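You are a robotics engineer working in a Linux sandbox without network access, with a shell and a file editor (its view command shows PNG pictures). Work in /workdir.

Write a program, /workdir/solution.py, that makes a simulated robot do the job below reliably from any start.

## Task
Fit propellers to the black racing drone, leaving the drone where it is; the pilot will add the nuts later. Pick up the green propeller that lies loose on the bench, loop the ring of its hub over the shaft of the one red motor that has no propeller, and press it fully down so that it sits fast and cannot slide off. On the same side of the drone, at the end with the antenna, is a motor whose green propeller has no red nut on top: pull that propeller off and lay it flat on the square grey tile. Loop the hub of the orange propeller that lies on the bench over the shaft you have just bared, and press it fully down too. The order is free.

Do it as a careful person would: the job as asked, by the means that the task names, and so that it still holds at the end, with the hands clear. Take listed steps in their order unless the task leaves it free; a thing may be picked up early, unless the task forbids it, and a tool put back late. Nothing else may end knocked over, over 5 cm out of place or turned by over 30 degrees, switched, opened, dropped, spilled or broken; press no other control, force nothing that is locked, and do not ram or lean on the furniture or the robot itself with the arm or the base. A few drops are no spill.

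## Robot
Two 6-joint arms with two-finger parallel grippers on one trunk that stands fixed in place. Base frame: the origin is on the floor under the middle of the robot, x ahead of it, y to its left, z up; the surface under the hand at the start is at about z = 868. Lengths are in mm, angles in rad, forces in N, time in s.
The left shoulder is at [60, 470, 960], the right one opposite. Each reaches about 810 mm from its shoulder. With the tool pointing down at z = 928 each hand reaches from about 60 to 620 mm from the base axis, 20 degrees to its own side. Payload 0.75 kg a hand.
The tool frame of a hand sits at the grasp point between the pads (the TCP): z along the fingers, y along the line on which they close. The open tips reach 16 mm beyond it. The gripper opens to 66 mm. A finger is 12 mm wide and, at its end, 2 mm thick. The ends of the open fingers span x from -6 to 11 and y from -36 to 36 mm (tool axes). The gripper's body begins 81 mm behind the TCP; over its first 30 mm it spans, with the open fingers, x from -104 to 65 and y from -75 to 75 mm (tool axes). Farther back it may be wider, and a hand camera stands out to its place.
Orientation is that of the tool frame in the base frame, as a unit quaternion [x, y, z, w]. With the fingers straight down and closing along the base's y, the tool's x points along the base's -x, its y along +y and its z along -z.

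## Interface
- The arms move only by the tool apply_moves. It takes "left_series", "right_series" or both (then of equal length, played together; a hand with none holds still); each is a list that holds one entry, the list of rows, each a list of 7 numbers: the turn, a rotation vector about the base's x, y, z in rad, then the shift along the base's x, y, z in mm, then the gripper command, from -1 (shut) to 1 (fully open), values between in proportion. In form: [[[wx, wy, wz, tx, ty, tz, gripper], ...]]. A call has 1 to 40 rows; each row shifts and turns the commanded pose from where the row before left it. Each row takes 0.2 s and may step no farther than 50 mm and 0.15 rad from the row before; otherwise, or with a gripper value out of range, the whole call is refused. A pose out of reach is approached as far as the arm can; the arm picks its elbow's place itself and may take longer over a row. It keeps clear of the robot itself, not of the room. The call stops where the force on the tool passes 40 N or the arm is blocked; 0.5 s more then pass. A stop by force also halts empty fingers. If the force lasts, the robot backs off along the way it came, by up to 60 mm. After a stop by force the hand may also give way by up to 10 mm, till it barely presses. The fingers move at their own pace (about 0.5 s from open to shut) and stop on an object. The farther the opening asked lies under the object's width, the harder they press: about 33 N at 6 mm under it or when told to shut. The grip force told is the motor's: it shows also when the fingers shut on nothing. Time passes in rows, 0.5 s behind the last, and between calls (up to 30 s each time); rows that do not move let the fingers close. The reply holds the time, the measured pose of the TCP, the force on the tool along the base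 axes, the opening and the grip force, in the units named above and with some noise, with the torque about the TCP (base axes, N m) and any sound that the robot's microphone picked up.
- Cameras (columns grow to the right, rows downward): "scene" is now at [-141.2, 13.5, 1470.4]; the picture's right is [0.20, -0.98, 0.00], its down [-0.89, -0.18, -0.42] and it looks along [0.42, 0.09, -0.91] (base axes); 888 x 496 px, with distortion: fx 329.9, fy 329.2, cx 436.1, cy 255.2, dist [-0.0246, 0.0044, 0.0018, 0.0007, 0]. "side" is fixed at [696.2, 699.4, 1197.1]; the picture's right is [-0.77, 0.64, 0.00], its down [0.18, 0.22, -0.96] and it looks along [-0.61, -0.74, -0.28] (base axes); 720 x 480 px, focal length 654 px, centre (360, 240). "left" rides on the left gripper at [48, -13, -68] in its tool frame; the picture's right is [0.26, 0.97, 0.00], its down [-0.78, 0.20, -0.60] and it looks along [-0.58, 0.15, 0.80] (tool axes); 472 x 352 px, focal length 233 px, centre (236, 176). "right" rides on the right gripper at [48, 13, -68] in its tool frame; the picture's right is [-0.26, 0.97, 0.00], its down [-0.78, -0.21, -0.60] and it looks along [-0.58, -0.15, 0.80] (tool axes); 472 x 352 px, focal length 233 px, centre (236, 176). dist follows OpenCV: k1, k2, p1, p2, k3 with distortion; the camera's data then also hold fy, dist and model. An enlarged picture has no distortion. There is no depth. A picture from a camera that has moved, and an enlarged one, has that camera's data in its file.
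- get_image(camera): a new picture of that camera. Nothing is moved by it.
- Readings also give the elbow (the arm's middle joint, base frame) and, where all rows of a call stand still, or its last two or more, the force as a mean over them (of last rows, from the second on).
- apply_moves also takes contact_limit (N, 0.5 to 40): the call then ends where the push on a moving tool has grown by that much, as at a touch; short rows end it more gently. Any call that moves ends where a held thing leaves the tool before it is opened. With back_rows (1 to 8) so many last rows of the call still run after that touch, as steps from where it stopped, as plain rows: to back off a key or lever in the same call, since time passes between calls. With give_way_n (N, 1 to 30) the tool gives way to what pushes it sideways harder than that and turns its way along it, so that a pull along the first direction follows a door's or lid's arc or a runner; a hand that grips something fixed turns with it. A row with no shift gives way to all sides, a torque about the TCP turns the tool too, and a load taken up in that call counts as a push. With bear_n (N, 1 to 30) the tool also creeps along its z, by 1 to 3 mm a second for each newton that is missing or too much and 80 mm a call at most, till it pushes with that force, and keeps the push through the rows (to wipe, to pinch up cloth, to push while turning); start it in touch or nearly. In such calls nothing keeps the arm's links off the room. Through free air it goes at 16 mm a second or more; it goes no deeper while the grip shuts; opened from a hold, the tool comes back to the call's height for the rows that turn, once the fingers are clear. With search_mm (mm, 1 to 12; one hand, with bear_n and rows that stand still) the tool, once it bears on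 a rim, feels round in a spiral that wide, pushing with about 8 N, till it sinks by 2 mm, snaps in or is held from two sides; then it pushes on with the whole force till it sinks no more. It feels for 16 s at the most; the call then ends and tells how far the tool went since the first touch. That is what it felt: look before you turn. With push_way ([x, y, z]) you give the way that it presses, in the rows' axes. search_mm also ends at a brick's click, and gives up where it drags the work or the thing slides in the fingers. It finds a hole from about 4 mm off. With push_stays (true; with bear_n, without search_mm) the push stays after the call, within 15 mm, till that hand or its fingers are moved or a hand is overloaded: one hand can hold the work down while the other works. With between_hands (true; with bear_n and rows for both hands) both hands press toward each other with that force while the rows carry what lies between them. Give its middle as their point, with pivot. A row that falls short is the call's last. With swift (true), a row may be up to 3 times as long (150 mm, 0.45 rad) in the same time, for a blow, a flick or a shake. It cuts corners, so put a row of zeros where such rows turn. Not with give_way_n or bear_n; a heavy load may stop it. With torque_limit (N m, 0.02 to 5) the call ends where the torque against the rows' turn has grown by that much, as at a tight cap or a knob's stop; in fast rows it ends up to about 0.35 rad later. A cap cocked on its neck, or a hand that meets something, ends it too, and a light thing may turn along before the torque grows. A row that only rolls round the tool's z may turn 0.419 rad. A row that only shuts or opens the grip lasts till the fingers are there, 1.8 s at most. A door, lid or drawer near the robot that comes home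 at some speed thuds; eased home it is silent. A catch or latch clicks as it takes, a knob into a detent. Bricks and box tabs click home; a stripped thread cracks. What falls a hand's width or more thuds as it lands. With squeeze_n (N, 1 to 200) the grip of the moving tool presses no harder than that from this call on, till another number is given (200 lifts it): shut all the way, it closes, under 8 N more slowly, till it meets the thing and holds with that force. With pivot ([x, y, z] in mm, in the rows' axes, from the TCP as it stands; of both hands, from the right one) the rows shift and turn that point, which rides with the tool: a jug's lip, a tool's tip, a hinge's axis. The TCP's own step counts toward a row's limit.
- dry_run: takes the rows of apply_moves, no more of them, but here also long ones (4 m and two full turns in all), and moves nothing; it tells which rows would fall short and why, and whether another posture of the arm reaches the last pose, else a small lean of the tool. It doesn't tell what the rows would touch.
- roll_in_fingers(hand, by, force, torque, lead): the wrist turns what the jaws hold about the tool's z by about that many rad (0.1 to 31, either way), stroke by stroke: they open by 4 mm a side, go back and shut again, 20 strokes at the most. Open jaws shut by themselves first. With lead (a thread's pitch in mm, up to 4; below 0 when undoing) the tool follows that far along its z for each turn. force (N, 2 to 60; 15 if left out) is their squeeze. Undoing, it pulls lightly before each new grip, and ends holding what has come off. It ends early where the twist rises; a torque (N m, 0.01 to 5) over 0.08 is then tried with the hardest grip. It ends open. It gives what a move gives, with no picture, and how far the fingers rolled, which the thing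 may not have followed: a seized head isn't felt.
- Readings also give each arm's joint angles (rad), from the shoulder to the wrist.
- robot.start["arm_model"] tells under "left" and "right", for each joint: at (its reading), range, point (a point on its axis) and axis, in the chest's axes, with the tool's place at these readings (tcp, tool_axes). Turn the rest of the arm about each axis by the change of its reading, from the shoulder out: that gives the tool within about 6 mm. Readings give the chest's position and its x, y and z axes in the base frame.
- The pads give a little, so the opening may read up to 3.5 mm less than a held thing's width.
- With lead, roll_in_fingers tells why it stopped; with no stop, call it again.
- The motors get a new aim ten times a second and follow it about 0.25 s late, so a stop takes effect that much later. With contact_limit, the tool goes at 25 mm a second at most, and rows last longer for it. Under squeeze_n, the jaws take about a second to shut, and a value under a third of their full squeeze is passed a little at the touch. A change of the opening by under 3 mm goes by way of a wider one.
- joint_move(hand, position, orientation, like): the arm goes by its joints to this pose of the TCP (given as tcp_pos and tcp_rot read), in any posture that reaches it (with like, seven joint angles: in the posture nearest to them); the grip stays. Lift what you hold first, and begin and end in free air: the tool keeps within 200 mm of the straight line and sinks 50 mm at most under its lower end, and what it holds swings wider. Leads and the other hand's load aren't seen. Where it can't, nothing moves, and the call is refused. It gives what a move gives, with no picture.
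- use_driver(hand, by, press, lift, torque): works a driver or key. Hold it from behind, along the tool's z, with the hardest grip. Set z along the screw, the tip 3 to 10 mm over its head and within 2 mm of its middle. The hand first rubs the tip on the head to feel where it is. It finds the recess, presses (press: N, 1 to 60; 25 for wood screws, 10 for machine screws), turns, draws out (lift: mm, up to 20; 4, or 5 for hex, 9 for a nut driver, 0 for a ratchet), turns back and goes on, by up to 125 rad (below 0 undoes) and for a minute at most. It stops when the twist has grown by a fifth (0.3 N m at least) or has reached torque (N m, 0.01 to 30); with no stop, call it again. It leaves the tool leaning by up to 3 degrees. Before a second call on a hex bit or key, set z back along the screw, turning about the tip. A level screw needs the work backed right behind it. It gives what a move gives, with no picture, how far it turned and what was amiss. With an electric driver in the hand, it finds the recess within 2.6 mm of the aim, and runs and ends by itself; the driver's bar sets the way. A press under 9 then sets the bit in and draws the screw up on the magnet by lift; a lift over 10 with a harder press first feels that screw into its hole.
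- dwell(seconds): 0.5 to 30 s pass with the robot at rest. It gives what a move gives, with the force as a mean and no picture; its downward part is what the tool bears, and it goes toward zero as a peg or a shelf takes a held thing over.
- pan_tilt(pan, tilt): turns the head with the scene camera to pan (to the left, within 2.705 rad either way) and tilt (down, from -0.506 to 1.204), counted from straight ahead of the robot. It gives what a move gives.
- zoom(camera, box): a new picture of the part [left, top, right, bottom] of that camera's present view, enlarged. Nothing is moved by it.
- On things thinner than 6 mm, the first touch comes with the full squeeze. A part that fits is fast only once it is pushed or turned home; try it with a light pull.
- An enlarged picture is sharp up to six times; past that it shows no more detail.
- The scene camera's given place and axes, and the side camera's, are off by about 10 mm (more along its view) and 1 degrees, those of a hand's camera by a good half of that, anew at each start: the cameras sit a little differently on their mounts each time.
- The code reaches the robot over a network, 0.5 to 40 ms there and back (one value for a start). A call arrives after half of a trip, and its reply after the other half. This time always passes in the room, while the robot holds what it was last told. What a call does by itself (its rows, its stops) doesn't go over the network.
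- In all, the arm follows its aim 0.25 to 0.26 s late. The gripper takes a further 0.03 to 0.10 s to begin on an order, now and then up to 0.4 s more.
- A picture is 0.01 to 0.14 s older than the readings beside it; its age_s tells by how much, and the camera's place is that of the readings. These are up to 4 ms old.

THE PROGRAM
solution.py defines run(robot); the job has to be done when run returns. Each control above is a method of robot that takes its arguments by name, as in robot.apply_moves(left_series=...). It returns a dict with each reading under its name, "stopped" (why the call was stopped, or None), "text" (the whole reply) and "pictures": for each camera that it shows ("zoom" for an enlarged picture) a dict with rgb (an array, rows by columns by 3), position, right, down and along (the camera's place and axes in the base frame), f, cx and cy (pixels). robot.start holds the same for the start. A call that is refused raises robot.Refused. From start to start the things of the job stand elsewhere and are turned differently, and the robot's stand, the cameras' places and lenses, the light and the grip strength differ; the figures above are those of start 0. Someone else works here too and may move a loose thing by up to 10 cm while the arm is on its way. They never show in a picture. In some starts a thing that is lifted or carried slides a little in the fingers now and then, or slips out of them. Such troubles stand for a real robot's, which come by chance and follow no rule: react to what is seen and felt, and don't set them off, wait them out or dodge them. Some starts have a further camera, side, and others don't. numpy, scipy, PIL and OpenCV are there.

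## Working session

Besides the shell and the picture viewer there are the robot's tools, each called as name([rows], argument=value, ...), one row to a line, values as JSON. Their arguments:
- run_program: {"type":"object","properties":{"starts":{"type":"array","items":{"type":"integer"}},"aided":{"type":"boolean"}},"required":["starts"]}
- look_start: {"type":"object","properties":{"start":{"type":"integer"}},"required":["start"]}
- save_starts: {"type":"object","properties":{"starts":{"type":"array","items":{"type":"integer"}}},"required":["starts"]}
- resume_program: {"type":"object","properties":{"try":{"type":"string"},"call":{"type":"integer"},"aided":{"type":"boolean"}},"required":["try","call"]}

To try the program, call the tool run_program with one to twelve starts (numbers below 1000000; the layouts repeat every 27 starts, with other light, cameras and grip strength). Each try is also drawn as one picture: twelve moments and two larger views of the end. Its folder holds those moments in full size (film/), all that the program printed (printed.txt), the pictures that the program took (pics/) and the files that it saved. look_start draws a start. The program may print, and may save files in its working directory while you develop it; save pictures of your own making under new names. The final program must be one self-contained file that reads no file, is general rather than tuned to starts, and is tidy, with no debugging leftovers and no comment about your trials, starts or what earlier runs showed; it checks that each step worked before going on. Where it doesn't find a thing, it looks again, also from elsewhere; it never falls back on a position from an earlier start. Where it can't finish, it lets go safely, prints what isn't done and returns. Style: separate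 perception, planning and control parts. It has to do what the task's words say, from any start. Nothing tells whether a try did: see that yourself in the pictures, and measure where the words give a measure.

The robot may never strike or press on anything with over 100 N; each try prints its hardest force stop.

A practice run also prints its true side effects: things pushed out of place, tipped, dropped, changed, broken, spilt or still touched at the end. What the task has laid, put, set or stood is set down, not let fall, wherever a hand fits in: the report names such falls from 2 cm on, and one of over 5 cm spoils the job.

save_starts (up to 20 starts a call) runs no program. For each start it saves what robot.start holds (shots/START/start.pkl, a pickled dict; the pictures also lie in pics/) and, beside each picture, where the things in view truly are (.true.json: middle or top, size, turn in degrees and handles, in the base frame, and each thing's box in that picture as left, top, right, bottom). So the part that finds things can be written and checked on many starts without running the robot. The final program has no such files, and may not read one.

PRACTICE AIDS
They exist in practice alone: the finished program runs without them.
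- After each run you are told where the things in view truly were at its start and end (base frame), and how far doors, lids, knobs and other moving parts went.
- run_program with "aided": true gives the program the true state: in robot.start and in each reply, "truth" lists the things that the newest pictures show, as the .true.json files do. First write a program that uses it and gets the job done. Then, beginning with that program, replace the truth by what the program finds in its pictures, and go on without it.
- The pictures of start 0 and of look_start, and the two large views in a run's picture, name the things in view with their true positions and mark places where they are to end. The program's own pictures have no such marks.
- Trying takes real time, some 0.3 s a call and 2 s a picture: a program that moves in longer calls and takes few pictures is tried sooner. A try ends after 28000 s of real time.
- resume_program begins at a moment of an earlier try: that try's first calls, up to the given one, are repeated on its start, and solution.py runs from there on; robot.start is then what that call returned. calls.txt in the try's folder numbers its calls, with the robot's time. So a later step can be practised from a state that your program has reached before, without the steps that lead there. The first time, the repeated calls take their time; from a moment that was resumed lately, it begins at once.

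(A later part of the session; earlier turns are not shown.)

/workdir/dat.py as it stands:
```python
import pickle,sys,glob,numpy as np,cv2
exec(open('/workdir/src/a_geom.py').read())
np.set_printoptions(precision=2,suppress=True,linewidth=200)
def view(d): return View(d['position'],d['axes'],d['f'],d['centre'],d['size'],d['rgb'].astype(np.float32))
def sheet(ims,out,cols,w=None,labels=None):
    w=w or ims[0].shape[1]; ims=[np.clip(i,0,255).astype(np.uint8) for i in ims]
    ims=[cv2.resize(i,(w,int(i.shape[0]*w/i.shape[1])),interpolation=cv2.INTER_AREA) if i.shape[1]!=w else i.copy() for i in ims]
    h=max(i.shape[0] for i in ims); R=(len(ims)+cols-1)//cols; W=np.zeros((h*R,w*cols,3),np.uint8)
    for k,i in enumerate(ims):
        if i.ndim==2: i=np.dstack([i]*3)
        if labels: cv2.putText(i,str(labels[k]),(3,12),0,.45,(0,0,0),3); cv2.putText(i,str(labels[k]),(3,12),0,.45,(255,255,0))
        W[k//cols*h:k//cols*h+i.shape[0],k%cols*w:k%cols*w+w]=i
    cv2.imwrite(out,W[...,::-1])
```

```bash
cd /workdir; cat src/fit1.py; cat src/dev1.py
```

```text
# ======================================================================
# Perception: fitting outlines
# ======================================================================

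def sample(image, pixels):
    """The image's values at these pixel positions, interpolated."""
    flat = (np.asarray(pixels, np.float32) - 0.5).reshape(-1, 2)
    padded = np.resize(flat, (-(-len(flat) // 1024), 1024, 2))
    values = cv2.remap(image, padded, None, cv2.INTER_LINEAR, borderMode=cv2.BORDER_REPLICATE)
    return values.reshape(-1, *image.shape[2:])[:len(flat)].reshape(*pixels.shape[:-1], *image.shape[2:])


def chroma(rgb):
    return (rgb + 6.0) / (rgb.sum(-1, keepdims=True) + 18.0)


def revolve(*profile):
    """Points on circles about z, one for each (radius, height)."""
    ring = heading(np.linspace(0, 2 * np.pi, 72, endpoint=False))
    return np.vstack([radius * ring + height * UP for radius, height in profile])


def any_edge(inside, outside):
    return np.linalg.norm(inside - outside, axis=-1) / ((inside + outside).mean(-1) + 60.0)


def dark_inside(inside, outside):
    return np.maximum((outside - inside).mean(-1), 0) / ((inside + outside).mean(-1) + 30.0) * 1.7


def coloured_inside(colour):
    def cue(inside, outside):
        inner, outer = (np.linalg.norm(chroma(side) - colour, axis=-1) for side in (inside, outside))
        return 3.0 * np.maximum(outer - inner, 0)
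    return cue


@dataclass
class Part:
    """A convex piece of a thing, and how its outline shows in a picture."""
    points: np.ndarray
    cue: callable
    weight: float = 1.0
    keep: callable = None


@dataclass
class Pose:
    place: np.ndarray
    axes: np.ndarray
    quality: float = 0.0

    def at(self, local):
        return self.place + np.asarray(local, float) @ self.axes.T

    @property
    def axis(self):
        return self.axes[:, 2]


def outline(view, part, pose, hidden=(), spacing=3.0):
    """Points of the part that lie on its outline in this view, their pixels and outward normals."""
    pixels = view.project(pose.at(part.points))
    hull = cv2.convexHull(pixels.astype(np.float32), returnPoints=False)[:, 0]
    hull = np.r_[hull, hull[0]]
    sides = np.diff(pixels[hull], axis=0)
    along = np.r_[0, np.cumsum(np.linalg.norm(sides, axis=1) + 1e-9)]
    stops = np.linspace(0, along[-1], int(np.clip(along[-1] / spacing, 16, 240)), endpoint=False)
    side = np.searchsorted(along, stops, "right") - 1
    share = ((stops - along[side]) / np.diff(along)[side])[:, None]
    local = part.points[hull[side]] * (1 - share) + part.points[hull[side + 1]] * share
    normals = unit(sides[side, ::-1] * [1, -1])
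    pixels = view.project(pose.at(local))
    good = view.shows(pixels, 3.0)
    if part.keep:
        good &= part.keep(local)
    for polygon in hidden:
        good &= [cv2.pointPolygonTest(polygon, tuple(p), True) < -3 for p in pixels.tolist()]
    return local[good], pixels[good], normals[good]


def silhouette(view, points):
    return cv2.convexHull(view.project(points).astype(np.float32))


def edge_strength(image, cue, pixels, normals, gap):
    return cue(sample(image, pixels - gap * normals), sample(image, pixels + gap * normals))


def search_pose(view, parts, pose, reach, depth, hidden=()):
    """The place within `reach` across the view and `depth` along it where the outlines match best."""
    step = max(1.5, reach * view.scale(pose.place) / 14)
    image = cv2.GaussianBlur(view.rgb, (0, 0), 0.55 * step)
    ticks = np.arange(-14, 15) * step
    ticks = ticks[abs(ticks) <= reach * view.scale(pose.place) + 1e-6]
    shifts = np.stack(np.meshgrid(ticks, ticks), -1).reshape(-1, 1, 2)
    sight = unit(pose.place - view.position)
    best = (-1.0, pose.place)
    for farther in np.linspace(-depth, depth, 7 if depth > 5 else 3):
        trial = Pose(pose.place + farther * sight, pose.axes)
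        score, total = np.zeros(len(shifts)), 1e-6
        for part in parts:
            _, pixels, normals = outline(view, part, trial, hidden, 2 * step)
            if len(pixels):
                score += part.weight * np.tanh(edge_strength(image, part.cue, pixels + shifts, normals, step) / 0.25).sum(1)
                total += part.weight * len(pixels)
        k = np.argmax(score)
        place = trial.place + view.axes[:, :2] @ shifts[k, 0] / view.scale(trial.place)
        best = max(best, (score[k] / total, place), key=lambda entry: entry[0])
    return Pose(best[1], pose.axes, best[0])


def find_edges(image, cue, pixels, normals, reach):
    """How far along each normal the edge lies, and how much to trust it."""
    offsets = np.arange(-reach - 1, reach + 1.01, 0.5)
    points = pixels[:, None] + offsets[:, None] * normals[:, None]
    strength = edge_strength(image, cue, points, normals[:, None], 1.25)
    peak = np.argmax((strength * np.exp(-0.5 * (offsets / (1.3 * reach)) ** 2))[:, 2:-2], 1) + 2
    change = edge_strength(image, lambda a, b: ((a - b) ** 2).sum(-1), points, normals[:, None], 0.75)
    found = offsets[peak]
    for _ in range(3):
        mass = change * np.exp(-0.5 * ((offsets - found[:, None]) / 1.2) ** 2) + 1e-9
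        found = (mass * offsets).sum(1) / mass.sum(1)
    return found, np.tanh(strength[np.arange(len(peak)), peak] / 0.15)


def refine_pose(sights, pose, tilt=0.0, reaches=(6, 4, 3, 2.5, 2.5, 2.5), log=None):
    """Moves the pose until its outlines lie on the edges; `tilt` is how unsure its axis is."""
    images = [cv2.GaussianBlur(view.rgb, (0, 0), 0.8) for view, _, _ in sights]
    place, axes, tilted = pose.place.copy(), pose.axes, np.zeros(2)
    for reach in reaches:
        rows, misses, trust, weights = [], [], [], []
        if log is not None: log.clear()
        for (view, parts, hidden), image in zip(sights, images):
            for part in parts:
                local, pixels, normals = outline(view, part, Pose(place, axes), hidden)
                if not len(local):
                    continue
                miss, sure = find_edges(image, part.cue, pixels, normals, reach)
                arms = local @ axes.T
                motions = [*np.eye(3), *(np.cross(axis, arms) * 0.01 for axis in np.eye(3)[:2])]
                rows.append(np.column_stack([((view.project(place + arms + 0.1 * m) - pixels) * normals).sum(1) * 10
                                             for m in motions]))
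                misses.append(miss), trust.append(sure), weights.append(np.full(len(miss), part.weight))
                if log is not None: log.append((view, part, local, pixels, normals, miss, sure))
        if not rows:
            return Pose(place, axes, 0.0)
        rows, misses, trust, weights = (np.concatenate(a) for a in (rows, misses, trust, weights))
        stiffness = np.diag([0.02] * 3 + [8.0 * (0.01 / max(tilt, 1e-5)) ** 2] * 2)
        step = np.zeros(5)
        for _ in range(8):
            w = weights * trust / (1 + ((misses - rows @ step) / (0.25 * reach)) ** 2) ** 2
            step = np.linalg.solve(rows.T @ (rows * w[:, None]) + stiffness,
                                   rows.T @ (w * misses) - stiffness @ np.r_[0, 0, 0, tilted])
        place, axes, tilted = place + step[:3], turn(np.r_[step[3:], 0] * 0.01) @ axes, tilted + step[3:]
    return Pose(place, axes, float(np.average(trust * (abs(misses - rows @ step) < 1.0), weights=weights)))
import pickle
np.set_printoptions(precision=2,suppress=True,linewidth=200)
OPEN_WIDTH=66.
GREEN,ORANGE,RED=(chroma(np.array(c,float)) for c in ((25,175,90),(200,92,25),(130,40,50)))
def hubparts(col,R=6.67,H=6.87,r=2.55,c=.3): return [Part(revolve((R-c,0),(R,c),(R,H-c),(R-c,H)),coloured_inside(col)),Part(revolve((R,H-c),(R-c,H)),any_edge,.4),Part(revolve((r,H)),any_edge,.7)]
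MS=.977
def bellparts(): return [Part(MS*revolve((13.4,0),(14,-1.5),(14,-14.8)),coloured_inside(RED)),Part(MS*revolve((11.5,0)),dark_inside,.7),Part(MS*revolve((13.4,0)),any_edge,.3)]
def shaftparts(z0=1.1): return [Part(MS*revolve((2.5,z0),(2.5,15.4),(2.05,17.4)),any_edge,1),Part(MS*revolve((1.15,17.4)),dark_inside,2)]
def fingers(w,h=12):
    a,t,k1,k2,ki,ko=5.05,1.5,.195,.39,.09,.46
    return [Part(np.array([(x,s*(w/2+y),0) for x in (-a,a) for y in (0,t)]+[(x,s*(w/2+y),-h) for x in (-a-k2*h,a+k1*h) for y in (ki*h,t+ko*h)],float),dark_inside,1,lambda l:l[:,2]>-h+.5) for s in (1,-1)]
def draw(v,log,mag=1):
    im=cv2.resize(np.clip(v.rgb,0,255).astype(np.uint8),None,fx=mag,fy=mag,interpolation=cv2.INTER_CUBIC)
    for vw,part,local,px,n,miss,sure in log:
        if vw is not v: continue
        for p,nn,m,s in zip(px,n,miss,sure):
            c=(0,0,255) if abs(m)<1 and s>.3 else (255,255,0) if s>.3 else (255,255,255)
            cv2.circle(im,tuple(np.round((p*mag-.5)*16).astype(int)),9,c,-1,cv2.LINE_AA,4)
    return im
SHOTS=[]
def keep(name,v,log=(),**extra):
    SHOTS.append((name,draw(v,log),dict(position=v.position,axes=v.axes,f=v.f,centre=v.centre,size=v.size,rgb=v.rgb.astype(np.uint8),**extra)))
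def dump():
    pickle.dump({f'{k}_{n}':d for k,(n,_,d) in enumerate(SHOTS)},open('data.pkl','wb'))
    for s in range(0,len(SHOTS),12):
        W=np.zeros((352*3,472*4,3),np.uint8)
        for k,(n,i,_) in enumerate(SHOTS[s:s+12]):
            f=min(472/i.shape[1],352/i.shape[0]); i=cv2.resize(i,None,fx=f,fy=f,interpolation=cv2.INTER_AREA)[:352,:472].copy() if f!=1 else i
            cv2.putText(i,f'{s+k} {n}',(3,14),0,.5,(0,0,0),3); cv2.putText(i,f'{s+k} {n}',(3,14),0,.5,(255,255,0))
            W[k//4*352:k//4*352+i.shape[0],k%4*472:k%4*472+i.shape[1]]=i
        cv2.imwrite(f'sheet{s//12}.jpg',W[:352*(-(-len(SHOTS[s:s+12])//4)),:,::-1],[1,90])
K=np.array([130.,150,330,25,110,20]); MID=np.array([0,.8,.25,0,0,0]); PL=np.array([3,19,6,5,3.5,4])*1e-3; CREEP=np.array([.4,0,.4,0,.4,0])
class Rig:
    def __init__(self, robot):
        self.robot, self.state = robot, robot.start
        pics=dict(robot.start["pictures"])
        if 'left' not in pics or 'right' not in pics:
            print('resumed',[k for k in robot.start]); self.state=dict(robot.dwell(seconds=.5)); self.state['arm_model']=robot.start.get('arm_model') or MODEL
            for n in ('left','right','scene','side'):
                try: pics[n]=robot.get_image(camera=n)['pictures'][n]
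                except Exception as e: print(e)
        self.cameras = {n: View.of(p) for n, p in pics.items()}
        self.left, self.right = Arm(self, "left"), Arm(self, "right")
        self.n = 0; self.truth = {}; self.note(robot.start)
    def note(self, r):
        t = r.get('truth') or []
        if isinstance(t, dict): t = t.get('things', [])
        for x in t: self.truth[x['name']] = x
    def T(self,n): return np.array(self.truth[n]['centre'],float)
    def call(self, name, **arguments):
        reply = getattr(self.robot, name)(**arguments)
        self.n += 1; self.note(reply)
        if "left_tcp_pos" in reply: self.state = reply; self.left.read(); self.right.read()
        if reply.get('stopped'): print('  #%d STOP'%self.n,reply['stopped'])
        for l in reply.get('text','').splitlines():
            if any(w in l.lower() for w in ('sound','heard','click','thud','note')): print('  #%d'%self.n,l)
        return reply
    def zoom(self, name, camera, pixel, times):
        half = camera.size / times / 2
        middle = np.clip(pixel, half, camera.size - half)
        box = [*(middle - half).tolist(), *(middle + half).tolist()]
        return View.of(self.call("zoom", camera=name, box=box)["pictures"]["zoom"])
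    def spy(self,label,p,cam='side',times=6):
        c=self.cameras[cam]; keep(label,self.zoom(cam,c,c.project(np.array(p,float)),times))
    def head(self,pan,tilt):
        self.call('pan_tilt',pan=pan,tilt=tilt); self.cameras['scene']=View.of(self.call('get_image',camera='scene')['pictures']['scene'])
class Arm:
    def __init__(self, rig, name):
        self.rig, self.name = rig, name
        start = rig.state
        self.chain = Chain(start["arm_model"][name], start["chest position"], start["chest axes"])
        camera = rig.cameras[name]; self.read()
        self.mount = replace(camera, position=(camera.position - self.tcp) @ self.axes, axes=self.axes.T @ camera.axes, rgb=None)
        self.seen=[]; self.learn=True; self.mount0=self.mount.axes; self.opening = OPEN_WIDTH; self.off=np.array([0,0,16.])
    def reading(self, key): return np.array(self.rig.state[f"{self.name}_{key}"], float)
    bias=np.zeros(3)
    def read(self): self.tcp=self.reading("tcp_pos")+self.bias; self.axes=Rotation.from_quat(self.reading("tcp_rot")).as_matrix()
    joints = property(lambda self: self.reading("joint angles")[self.chain.used])
    width = property(lambda self: float(self.reading("width")))
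    force = property(lambda self: self.reading("wrist_force"))
    tips = property(lambda self: Pose(self.tcp+self.axes@self.off,self.axes))
    @property
    def camera(self): return replace(self.mount, position=self.tcp + self.axes @ self.mount.position, axes=self.axes @ self.mount.axes)
    def look(self, point, times):
        camera = self.camera
        v=self.rig.zoom(self.name, camera, camera.project(point), times); old=self.tips.place
        self.seen.append(np.r_[(v.position-self.tcp)@self.axes,rotvec_of(self.axes.T@v.axes@self.mount0.T)]); m=np.median(self.seen,0)
        if self.learn: self.mount=replace(self.mount,position=m[:3],axes=turn(m[3:])@self.mount0)
        self.axes=v.axes@self.mount.axes.T; self.tcp=v.position-self.axes@self.mount.position; self.drift=self.tips.place-old
        if not self.learn: self.bias=self.tcp-self.reading('tcp_pos')
        return v
    def local(self,v): return replace(v,position=(v.position-self.tcp)@self.axes,axes=self.axes.T@v.axes)
    def hidden(self,v): return [silhouette(v,self.tips.at(p.points)) for p in fingers(self.width,45)]
    def calibrate(self,work=24):
        self.grip(66); self.rig.call('dwell',seconds=2); a=self.local(self.look(self.tips.place,1.7)); wa=self.width; self.learn=False
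        self.grip(work); b=self.local(self.look(self.tips.place,4)); wb=self.width
        p=search_pose(a,fingers(wa),Pose(np.array([0,0,16.]),np.eye(3)),13,15); log=[]
        p=search_pose(a,fingers(wa),p,3,3)
        p=refine_pose([(a,fingers(wa),())],p,0,(8,6,4,3)); p1=p.place
        p=search_pose(b,fingers(wb),p,1.5,0)
        p=refine_pose([(a,fingers(wa),()),(b,fingers(wb),())],p,0,(6,4,3,3),log=log)
        print(self.name,'fingers',p1,p.place,p.quality,wa,wb); self.off=p.place; keep('cal',b,log)
    def play(self, steps, **options):
        grip = 2 * self.opening / OPEN_WIDTH - 1
        rows = [[*map(float, step), grip] for step in steps]
        return self.rig.call("apply_moves", **{f"{self.name}_series": [rows]}, **options)
    def travel(self, tip, axes=None, pace=35.0, **options):
        spin = np.zeros(3) if axes is None else rotvec_of(axes @ self.axes.T)
        shift = np.array(tip, float) - (self.axes if axes is None else axes)@self.off - self.tcp
        count = int(np.clip(np.ceil(max(np.linalg.norm(shift) / pace, np.linalg.norm(spin) / 0.12)), 1, 38))
        step = np.r_[spin, shift] / count
        return self.play([step] * (count - 1) + [step * 0.7, step * 0.3], **options)
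    def command_for(self,miss):
        _,R,J=self.chain.forward(self.joints)
        Jw=J[:3]+np.cross(J[3:].T,-self.chain.hand_length*R[:,2]).T
        tau=Jw.T@self.force/1000+J[3:].T@self.reading('wrist_torque')
        lead=np.clip(-(tau-MID)/K,-PL,PL); lead[[0,3,5]]*=.5; inv=np.linalg.pinv(J)[:,:3]; cmd=np.zeros(3); p=PL*(1-CREEP)
        for _ in range(300):
            l=lead+inv@cmd; m=miss-J[:3]@(l-np.clip(l,-p,p))
            if np.linalg.norm(m)<.1: break
            cmd+=.3*m
        return cmd
    def nudge(self,miss,**o):
        cmd=self.command_for(miss); n=max(4,int(np.linalg.norm(cmd)/5))
        return self.play([np.r_[0,0,0,cmd]/n]*n+[np.zeros(6)]*2,**o)
    def settle(self,target,local=np.zeros(3),tol=(.4,.8),tries=6):
        for k in range(tries+1):
            miss=target-self.tips.at(local)
            if (np.linalg.norm(miss[:2])<tol[0] and abs(miss[2])<tol[1]) or k==tries: break
            self.nudge(miss)
        print('   settle',k,miss,'F',self.force); return miss
    def grip(self, opening, **options):
        self.opening = opening
        return self.play([np.zeros(6)] * 2, **options)
    def say(self,s): print('#%d'%self.rig.n,s,self.name,'tip',self.tips.place,'F',self.force,'w',self.width,'grip',self.reading('finger_force'))
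    def rel(self,p): t=self.tips; return Pose((p.place-t.place)@t.axes,t.axes.T@p.axes)
    def abs(self,p): t=self.tips; return Pose(t.at(p.place),t.axes@p.axes)
    def hub(self,label,guess,col,reach=4,depth=6,times=5,tilt=.08):
        v=self.look(guess.at([0,0,3.5]),times); parts=hubparts(col); hid=self.hidden(v); log=[]
        p=search_pose(v,parts,guess,reach,depth,hid); p=refine_pose([(v,parts,hid)],p,0); p=refine_pose([(v,parts,hid)],p,tilt,log=log)
        keep(label,v,log,tcp=self.tcp,tool=self.axes,off=self.off,width=self.width,place=p.place,pax=p.axes)
        t=self.tips; print('#%d'%self.rig.n,label,'hub',p.place,'tilt',np.degrees(p.axis[:2]),'q %.2f'%p.quality,'in tool',(p.place-t.place)@t.axes,np.degrees((p.axis@t.axes)[:2]),'drift',self.drift); return p
    def motor(self,label,guess,reach=4,depth=6,times=4,hid=(),z0=1.1,tilt=.06):
        v=self.look(guess.at([0,0,3.5]),times); hid=self.hidden(v)+[silhouette(v,h) for h in hid]; log=[]; parts=bellparts()+shaftparts(z0)
        p=search_pose(v,bellparts(),guess,reach,depth,hid); p=refine_pose([(v,bellparts(),hid)],p,tilt); p=refine_pose([(v,parts,hid)],p,tilt,(9,6,4,3,2.5,2.5),log=log)
        keep(label,v,log,tcp=self.tcp,tool=self.axes,off=self.off,width=self.width,place=p.place,pax=p.axes)
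        print('#%d'%self.rig.n,label,'motor',p.place,'tilt',np.degrees(p.axis[:2]),'q %.2f'%p.quality,'top',p.at([0,0,17.0])); return p
def blob(v,col,near,z):
    d=np.linalg.norm(cv2.GaussianBlur(chroma(v.rgb),(0,0),2*v.scale(near))-col,axis=-1); y,x=np.mgrid[:d.shape[0],:d.shape[1]]
    d+=.002*np.linalg.norm(np.dstack([x,y])-v.project(near),axis=-1)/v.scale(near)
    y,x=np.unravel_index(d.argmin(),d.shape); return v.on_level(np.array([x,y],float),z)
def run(robot):
    try: job(Rig(robot))
    finally: dump()
BLADE=np.array([[5.5,3.5,4.8,-4.7,3.1],[9,3.6,5.3,-5.8,2.3],[13,3.6,6.7,-8.7,.8],[17,3.6,7.8,-11.6,.1],[21,3.6,8,-12.6,0],[28,3.4,8.4,-12.7,.4],[36,2.8,8.4,-11.6,2.2],[44,2.1,8.3,-10.9,3.7],[52,.9,8.2,-10.7,4.6],[58,-.8,8.1,-11,5.3],[62,-4,7.7,-11.4,6]])
BLADE*=.981
GBLADE,OBLADE=chroma(np.array([150,180,70.])),chroma(np.array([175,105,25.]))
def blade_points(u,across,hand):
    a,b,c,d=(np.interp(u,BLADE[:,0],BLADE[:,k]) for k in range(1,5)); s=across(a-c)
    return np.stack([u+0*s,hand*(c+(a-c)*s),d+(b-d)*s],-1)
def blade_angle(v,p,col,hid=()):
    u=np.arange(10,58,1.5); like=-np.linalg.norm(chroma(cv2.GaussianBlur(v.rgb,(0,0),.5*v.scale(p.place)))-col,axis=-1); like=like.astype(np.float32)
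    ok=np.ones(like.shape,np.float32)
    for h in hid: cv2.fillConvexPoly(ok,h.astype(np.int32),0)
    ang=np.radians(np.arange(0,360,.5)); Rm=Rotation.from_rotvec(ang[:,None]*UP).as_matrix(); best=[]
    for hand in (1,-1):
        P=[np.vstack([blade_points(u,lambda c:1+k/c,hand),blade_points(u,lambda c:-k/c,hand)]) for k in (-1.2,1.2)]
        px=[v.project(p.at(np.einsum('aij,nj->ani',Rm,q))) for q in P]
        g=v.shows(px[0])*v.shows(px[1])*sample(ok,px[0])*sample(ok,px[1])
        s=(np.tanh((sample(like,px[0])-sample(like,px[1]))/.05)*g).sum(1).reshape(3,-1).sum(0)/(g.sum(1).reshape(3,-1).sum(0)+10)
        s=ndimage.gaussian_filter1d(s,2,mode='wrap'); best.append((s.max(),ang[s.argmax()],hand))
    print('   blades',' '.join('%.2f %.1f %d;'%(s,np.degrees(a),h) for s,a,h in best)); return max(best)[1:]
def lastview(): d=SHOTS[-1][2]; return View(d['position'],d['axes'],d['f'],d['centre'],d['size'],d['rgb'].astype(np.float32))
def ik(chain,q,tcp,axes,n=30):
    p0,R0,_=chain.forward(q); spin=rotvec_of(axes@R0.T); q=q.copy(); worst=9
    for s in np.r_[np.linspace(0,1,n),1,1,1]:
        for _ in range(2):
            p,R,J=chain.forward(q); e=np.r_[(p0+s*(tcp-p0)-p)/200,rotvec_of(turn(s*spin)@R0@R.T)]; J=J/np.r_[200,200,200,1,1,1][:,None]
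            q+=np.linalg.solve(J.T@J+1e-4*np.eye(6),J.T@e)
        worst=min(worst,(q-chain.limits[:,0]).min(),(chain.limits[:,1]-q).min())
    return q,worst,np.linalg.norm(e[:3])*200
def cross(R,h):
    r=R.rel(h); z=-r.place[2]/r.axis[2]; print('      edge crosses at z=%.2f e=%.2f y=%.2f'%(z,*r.at([0,0,z])[:2]),'tilt',np.degrees(np.arcsin(r.axis[:2])),'q %.2f'%h.quality,R.drift)
def shaft_top(v,guess,reach=2.5):
    s=v.scale(guess); grey=cv2.GaussianBlur(v.rgb.mean(-1),(0,0),1.0); t=np.arange(-reach,reach+.01,.05)
    ring=heading(np.linspace(0,2*np.pi,40,endpoint=False)); C=v.project(guess+np.stack([*np.meshgrid(t,t),np.zeros((len(t),len(t)))],-1))[:,:,None]
    def on(r): return sample(grey,C+v.project(guess+r*ring)-v.project(guess))
    sc=(np.tanh((on(1.15+.17)-on(1.15-.17))/12).mean(-1)+np.tanh((on(2.05-.17)-on(2.05+.17))/12).mean(-1))/2
    sc=ndimage.gaussian_filter(sc,1.5); i,j=np.unravel_index(sc.argmax(),sc.shape)
    far=np.hypot(t[None]-t[j],t[:,None]-t[i])>.7
    return guess+[t[j],t[i],0],sc[i,j],sc[far].max()
TC=np.array([18.,35,8,15,8,15]); PC=np.array([3,15,5,4.5,3,3])*1e-3
class Creep:
    def __init__(s,arm): s.a=arm; s.lead=s.felt()
    def felt(s):
        a=s.a; _,R,J=a.chain.forward(a.joints); s.J=J
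        Jw=J[:3]+np.cross(J[3:].T,-a.chain.hand_length*R[:,2]).T
        return np.clip(-(Jw.T@a.force/1000+J[3:].T@a.reading('wrist_torque'))/K,-PC,PC)
    def step(s,want,rows=8):
        a=s.a; J=s.J; inv=np.linalg.pinv(J)[:,:3]; G=1-np.exp(-(rows*.2+.7)/TC)
        def res(c):
            l=s.lead+inv@c
            return np.r_[(J[:3]@(G*l)-want)*[1,1,.35],2*(l-np.clip(l,-.7*PC,.7*PC))/PC,.02*c]
        c=np.round(optimize.least_squares(res,np.zeros(3)).x,1); before=a.tcp; l=s.lead+inv@c; pred=J[:3]@(G*l)
        a.play([np.r_[0,0,0,c]]+[np.zeros(6)]*rows)
        moved=a.tcp-before; W=np.diag((G*PC)**2); gain=W@J[:3].T@np.linalg.inv(J[:3]@W@J[:3].T+.01*np.eye(3))
        dq=G*l+gain@(moved-pred); l=l-dq+.25*(dq-G*l)/G*(np.linalg.norm(moved)<1)*.5
        s.lead=.7*l+.3*s.felt(); return c,pred,moved
MODEL={'left': {'at': [1.05191, 0.26564, 0.0, 1.22889, 0.0007, 1.65841, 1.04912], 'range': [[-3.05433, 3.05433], [-1.81514, 1.22173], [0.0, 0.0], [0.03491, 3.10669], [-3.05433, 3.05433], [-1.8326, 2.19911], [-3.05433, 3.05433]], 'point': [[60.0, 470.0, -48.0], [60.0, 470.0, 0.0], [60.0, 470.0, 0.0], [127.5, 351.7, 273.8], [226.4, 178.5, 289.1], [275.9, 91.9, 296.7], [275.2, 92.9, 192.0]], 'axis': [[0.0, 0.0, -1.0], [0.8684, 0.4959, 0.0], [0.0, 0.0, 0.0], [0.8684, 0.4959, 0.0], [-0.4944, 0.8659, -0.0762], [0.8684, 0.4958, -0.0007], [0.0063, -0.0096, 0.9999]], 'slides': [False, False, False, False, False, False, False], 'tcp': [274.7, 93.9, 97.0], 'tool_axes': [[-1.0, 0.0021, 0.0055], [0.0021, 1.0, 0.0096], [-0.0055, 0.0096, -0.9999]]}, 'right': {'at': [0.8793, 0.17052, 0.0, 1.18647, 0.00192, 1.79455, 0.8772], 'range': [[-3.05433, 3.05433], [-1.81514, 1.22173], [0.0, 0.0], [0.03491, 3.10669], [-3.05433, 3.05433], [-1.8326, 2.19911], [-3.05433, 3.05433]], 'point': [[60.0, -470.0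, -48.1], [60.0, -470.0, 0.0], [60.0, -470.0, 0.0], [129.9, -385.6, 285.5], [254.6, -235.0, 327.9], [316.9, -159.7, 349.1], [316.1, -160.4, 244.4]], 'axis': [[0.0, 0.0, 1.0], [-0.7702, 0.6378, 0.0], [0.0, 0.0, 0.0], [-0.7702, 0.6378, 0.0], [0.6233, 0.7527, 0.212], [-0.7705, 0.6374, 0.0019], [-0.008, -0.0066, -0.9999]], 'slides': [False, False, False, False, False, False, False], 'tcp': [315.4, -161.1, 149.4], 'tool_axes': [[-1.0, -0.0016, 0.0072], [-0.0017, 1.0, -0.0066], [-0.0072, -0.0066, -1.0]]}}
```

```bash
cd /workdir; cat src/com.py; cat src/exp6.py; cat src/exp7.py; cat src/col2.py; cat dv.py
```

```text
LEAN=np.radians(-30)
def bladehulls(p,a,hand):
    out=[p.at(hubparts(GREEN)[0].points)]
    for k in range(3):
        for u in (np.array([5.5,9,13,17]),np.arange(17,62,4.)):
            P=np.vstack([blade_points(u,lambda c:1+0*c,hand),blade_points(u,lambda c:0*c,hand)]); out.append(p.at(P@turn(UP*(a+k*2*np.pi/3)).T))
    return out
def pick(R,guess,col,bcol,want,z=3,w=11):
    R.grip(17)
    v=R.look(guess,2); h=R.hub('far',Pose(blob(v,col,guess,guess[2]+4)-[0,0,4],np.eye(3)),col,4,25,4); SHOTS.pop(); a,hand=blade_angle(v,h,bcol,R.hidden(v))
    yaw=want+wrap(a+np.pi/3+hand*np.radians(7)-want,2*np.pi/3); print('yaw',np.degrees(yaw))
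    A=turn_between(UP,h.axis)@tool_axes(yaw,LEAN); loc=np.array([-.7,0,0.])
    R.travel(h.at([0,0,25])-A@loc,A,pace=10); h=R.hub('near',h,col,10,10,4); SHOTS.pop()
    R.settle(h.at([0,0,13]),loc,tries=3); h=R.hub('nearer',h,col); SHOTS.pop()
    R.settle(h.at([0,0,9]),loc,tries=3); h=R.hub('nearest',h,col); SHOTS.pop(); cross(R,h)
    R.nudge(h.at([0,0,z])-R.tips.at(loc)); R.say('down'); h=R.hub('down',h,col); SHOTS.pop(); cross(R,h)
    R.grip(w); R.say('shut'); h=R.hub('shut',h,col,tilt=.2); SHOTS.pop(); rel=R.rel(h); cross(R,h)
    R.nudge(10*UP); R.say('up'); g=R.hub('up',R.abs(rel),col,8,tilt=.2); cross(R,g)
    g=Pose(g.place,turn_between(UP,g.axis)@turn(UP*a))
    return R.rel(g),hand
LEAN=np.radians(-30)
def bladehulls(p,a,hand):
    out=[p.at(hubparts(GREEN)[0].points)]
    for k in range(3):
        for u in (np.array([5.5,9,13,17]),np.arange(17,62,4.)):
            P=np.vstack([blade_points(u,lambda c:1+0*c,hand),blade_points(u,lambda c:0*c,hand)]); out.append(p.at(P@turn(UP*(a+k*2*np.pi/3)).T))
    return out
def pick(R,guess,col,bcol,want,z=3,w=11):
    R.grip(17)
    v=R.look(guess,2); h=R.hub('far',Pose(blob(v,col,guess,guess[2]+4)-[0,0,4],np.eye(3)),col,4,25,4); SHOTS.pop(); a,hand=blade_angle(v,h,bcol,R.hidden(v))
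    yaw=want+wrap(a+np.pi/3+hand*np.radians(7)-want,2*np.pi/3); print('yaw',np.degrees(yaw))
    A=turn_between(UP,h.axis)@tool_axes(yaw,LEAN); loc=np.array([-.7,0,0.])
    R.travel(h.at([0,0,25])-A@loc,A,pace=10); h=R.hub('near',h,col,10,10,4); SHOTS.pop()
    R.settle(h.at([0,0,13]),loc,tries=3); h=R.hub('nearer',h,col); SHOTS.pop()
    R.settle(h.at([0,0,9]),loc,tries=3); h=R.hub('nearest',h,col); SHOTS.pop(); cross(R,h)
    R.nudge(h.at([0,0,z])-R.tips.at(loc)); R.say('down'); h=R.hub('down',h,col); SHOTS.pop(); cross(R,h)
    R.grip(w); R.say('shut'); h=R.hub('shut',h,col,tilt=.2); SHOTS.pop(); rel=R.rel(h); cross(R,h)
    R.nudge(10*UP); R.say('up'); g=R.hub('up',R.abs(rel),col,8,tilt=.2); cross(R,g)
    g=Pose(g.place,turn_between(UP,g.axis)@turn(UP*a))
    return R.rel(g),hand
def job(rig):
    L,R=rig.left,rig.right
    L.travel([330,300,1120]); 
    green=rig.T('front left propeller')-[1.7,12.9,5]
    yaw=np.radians(5); A=tool_axes(yaw,LEAN)
    R.travel([*R.tips.place[:2],1090]); R.travel(green+[0,0,200],tool_axes(np.radians(290))); R.travel(green+[40,-40,110],A); R.calibrate(17.5); SHOTS.pop(); R.travel(green+[0,0,55],A)
    rel,hand=pick(R,green,GREEN,GBLADE,yaw,w=9)
    R.travel(R.tips.place+[0,0,90])
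    m=Pose(rig.T('front left motor')+[0,0,6.7],np.eye(3)); yaw=bearing(m.place-R.chain.shoulder)-np.radians(30)
    A=tool_axes(yaw,LEAN); A=turn_between(A@rel.axis,UP)@A
    R.travel(m.place+[0,0,65]-20*heading(yaw),A); R.travel(m.place+[0,0,40]-22*heading(yaw),A,pace=10); R.say('over')
    def both(label,m,rel,**k):
        h=R.hub(label,R.abs(rel),GREEN,3,3,tilt=.1); h.axes=turn_between(R.abs(rel).axis,h.axis)@R.abs(rel).axes; rel=R.rel(h)
        m=R.motor(label,m,hid=bladehulls(h,0,hand),**k); h=R.abs(rel); print('      hub in motor',(h.place-m.place)@m.axes,'tilt',np.degrees((h.axis@m.axes)[:2]),'F',R.force); return m,rel
    m,rel=both('aside',m,rel,reach=12,depth=15,times=3)
    A=turn_between(R.abs(rel).axis,m.axis)@R.axes
    R.travel(m.at([0,0,26])-18*heading(yaw)-A@rel.place,A,pace=5); m,rel=both('aside2',m,rel,times=3.5)
    top=shaft_top(lastview(),m.at([0,0,17.4]))[0]; B=turn(UP*bearing(m.place-R.chain.shoulder))
    R.settle(top+4*m.axis,rel.place,tol=(.6,1.2),tries=3); C=Creep(R)
    def see(label):
        nonlocal top,rel
        h=R.hub(label,R.abs(rel),GREEN,2,2,tilt=.1); h.axes=turn_between(R.abs(rel).axis,h.axis)@R.abs(rel).axes; rel=R.rel(h)
        top,q,q2=shaft_top(lastview(),top); print('      top',top,'q %.2f %.2f'%(q,q2),'hub-top',(h.place-top)@B)
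    see('above'); depth=4
    for i in range(40):
        e=(R.tips.at(rel.place)-top); h=e@m.axis; lat=e-h*m.axis
        down=.45 if (np.linalg.norm(lat)<.25 or h>2.5 or h<-1) else 0
        c,pred,moved=C.step(-.7*lat-down*m.axis); print(i,'e',lat[:2]@B[:2,:2],'h %.1f'%h,'c',c@B,'pred',pred@B,'moved',moved@B,'lead',C.lead*1e3)
        if h<depth-1.5: depth=h; see('h%.1f'%h); rig.spy('h',m.at([0,0,15]))
        if h<-4: break
def job(rig):
    L,R=rig.left,rig.right; R.off=np.array([2.1,-7.75,5.59]); R.opening=9; R.learn=False
    rel=Pose(np.array([-1.74,.22,3.3]),R.axes.T)
    def see(label):
        nonlocal rel
        h=R.hub(label,R.abs(rel),GREEN,3,3,tilt=.1); rel=R.rel(h); rig.spy(label,rig.T('front left motor')+[0,0,15]); R.say(label)
        print('      truth prop',rig.T('front left propeller'),'motor',rig.T('front left motor'),'RR',rig.T('rear right motor')); return h
    h0=see('start')
    for z in (3,6,9,11,13,15):
        R.nudge(h0.place-[0,0,z]-R.abs(rel).place); see('d%d'%z)
    R.grip(17); R.nudge(3*UP); rig.spy('open',rig.T('front left motor')+[0,0,15]); print('      truth prop',rig.T('front left propeller'),'motor',rig.T('front left motor'))
def yawtravel(R,tip,A):
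    def rel(ax,p): return (bearing(ax[:,1])+np.pi/2-bearing(p-R.chain.shoulder))%(2*np.pi)
    tw=rel(A,tip)-rel(R.axes,R.tcp)+wrap(bearing(tip-R.chain.shoulder)-bearing(R.tcp-R.chain.shoulder))
    if abs(tw)>2: R.travel((R.tips.place+tip)/2*[1,1,0]+[0,0,max(tip[2],R.tips.place[2])],turn(UP*tw/2)@R.axes)
    R.travel(tip,A)
def job(rig):
    L,R=rig.left,rig.right; T={k:np.array(v['centre']) for k,v in rig.truth.items()}
    L.travel([330,300,1120]); R.travel([330,-300,1120]); rig.call('pan_tilt',pan=0.,tilt=.9)
    c=View.of(rig.call('get_image',camera='scene')['pictures']['scene']); rig.cameras['scene']=c
    for n,p,t in (('over',[370,0,868],1.5),('overL',[370,250,868],2.4),('overR',[370,-250,868],2.4)): keep(n,rig.zoom('scene',c,c.project(np.array(p,float)),t))
    T={k:np.array(v['centre']) for k,v in rig.truth.items()}
    for n,t in (('front left motor',6),('rear left motor',6),('rear right motor',6),('front left propeller',6),('anticlockwise spare propeller',6)): keep(n,rig.zoom('scene',c,c.project(T[n]),t))
    p=T['fireproof tile']; A=tool_axes(bearing(p-L.chain.shoulder)+.6,LEAN); yawtravel(L,p+[0,0,105],A); keep('ltile',L.look(p,1.05),tcp=L.tcp,tool=L.axes,width=L.width)
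    p=T['front left propeller']; A=tool_axes(bearing(p-R.chain.shoulder)-.8,LEAN); yawtravel(R,p+[0,0,120],A); keep('rprop',R.look(p,1.05),tcp=R.tcp,tool=R.axes,width=R.width)
    pickle.dump({k:np.array(v['centre']) for k,v in rig.truth.items()},open('truth.pkl','wb')); pickle.dump(T,open('truth0.pkl','wb'))
import pickle,sys,glob,json,numpy as np,cv2
from PIL import Image
for f in ('a_geom','fit1','dev1'): exec(open(f'/workdir/src/{f}.py').read())
from dat import sheet
def view(d): return View(d['position'],d['axes'],d['f'],d['centre'],d['size'],d['rgb'].astype(np.float32))
def pic(path):
    j=json.load(open(path[:-4]+'.json')); return j,np.array(Image.open(path).convert('RGB'))
```

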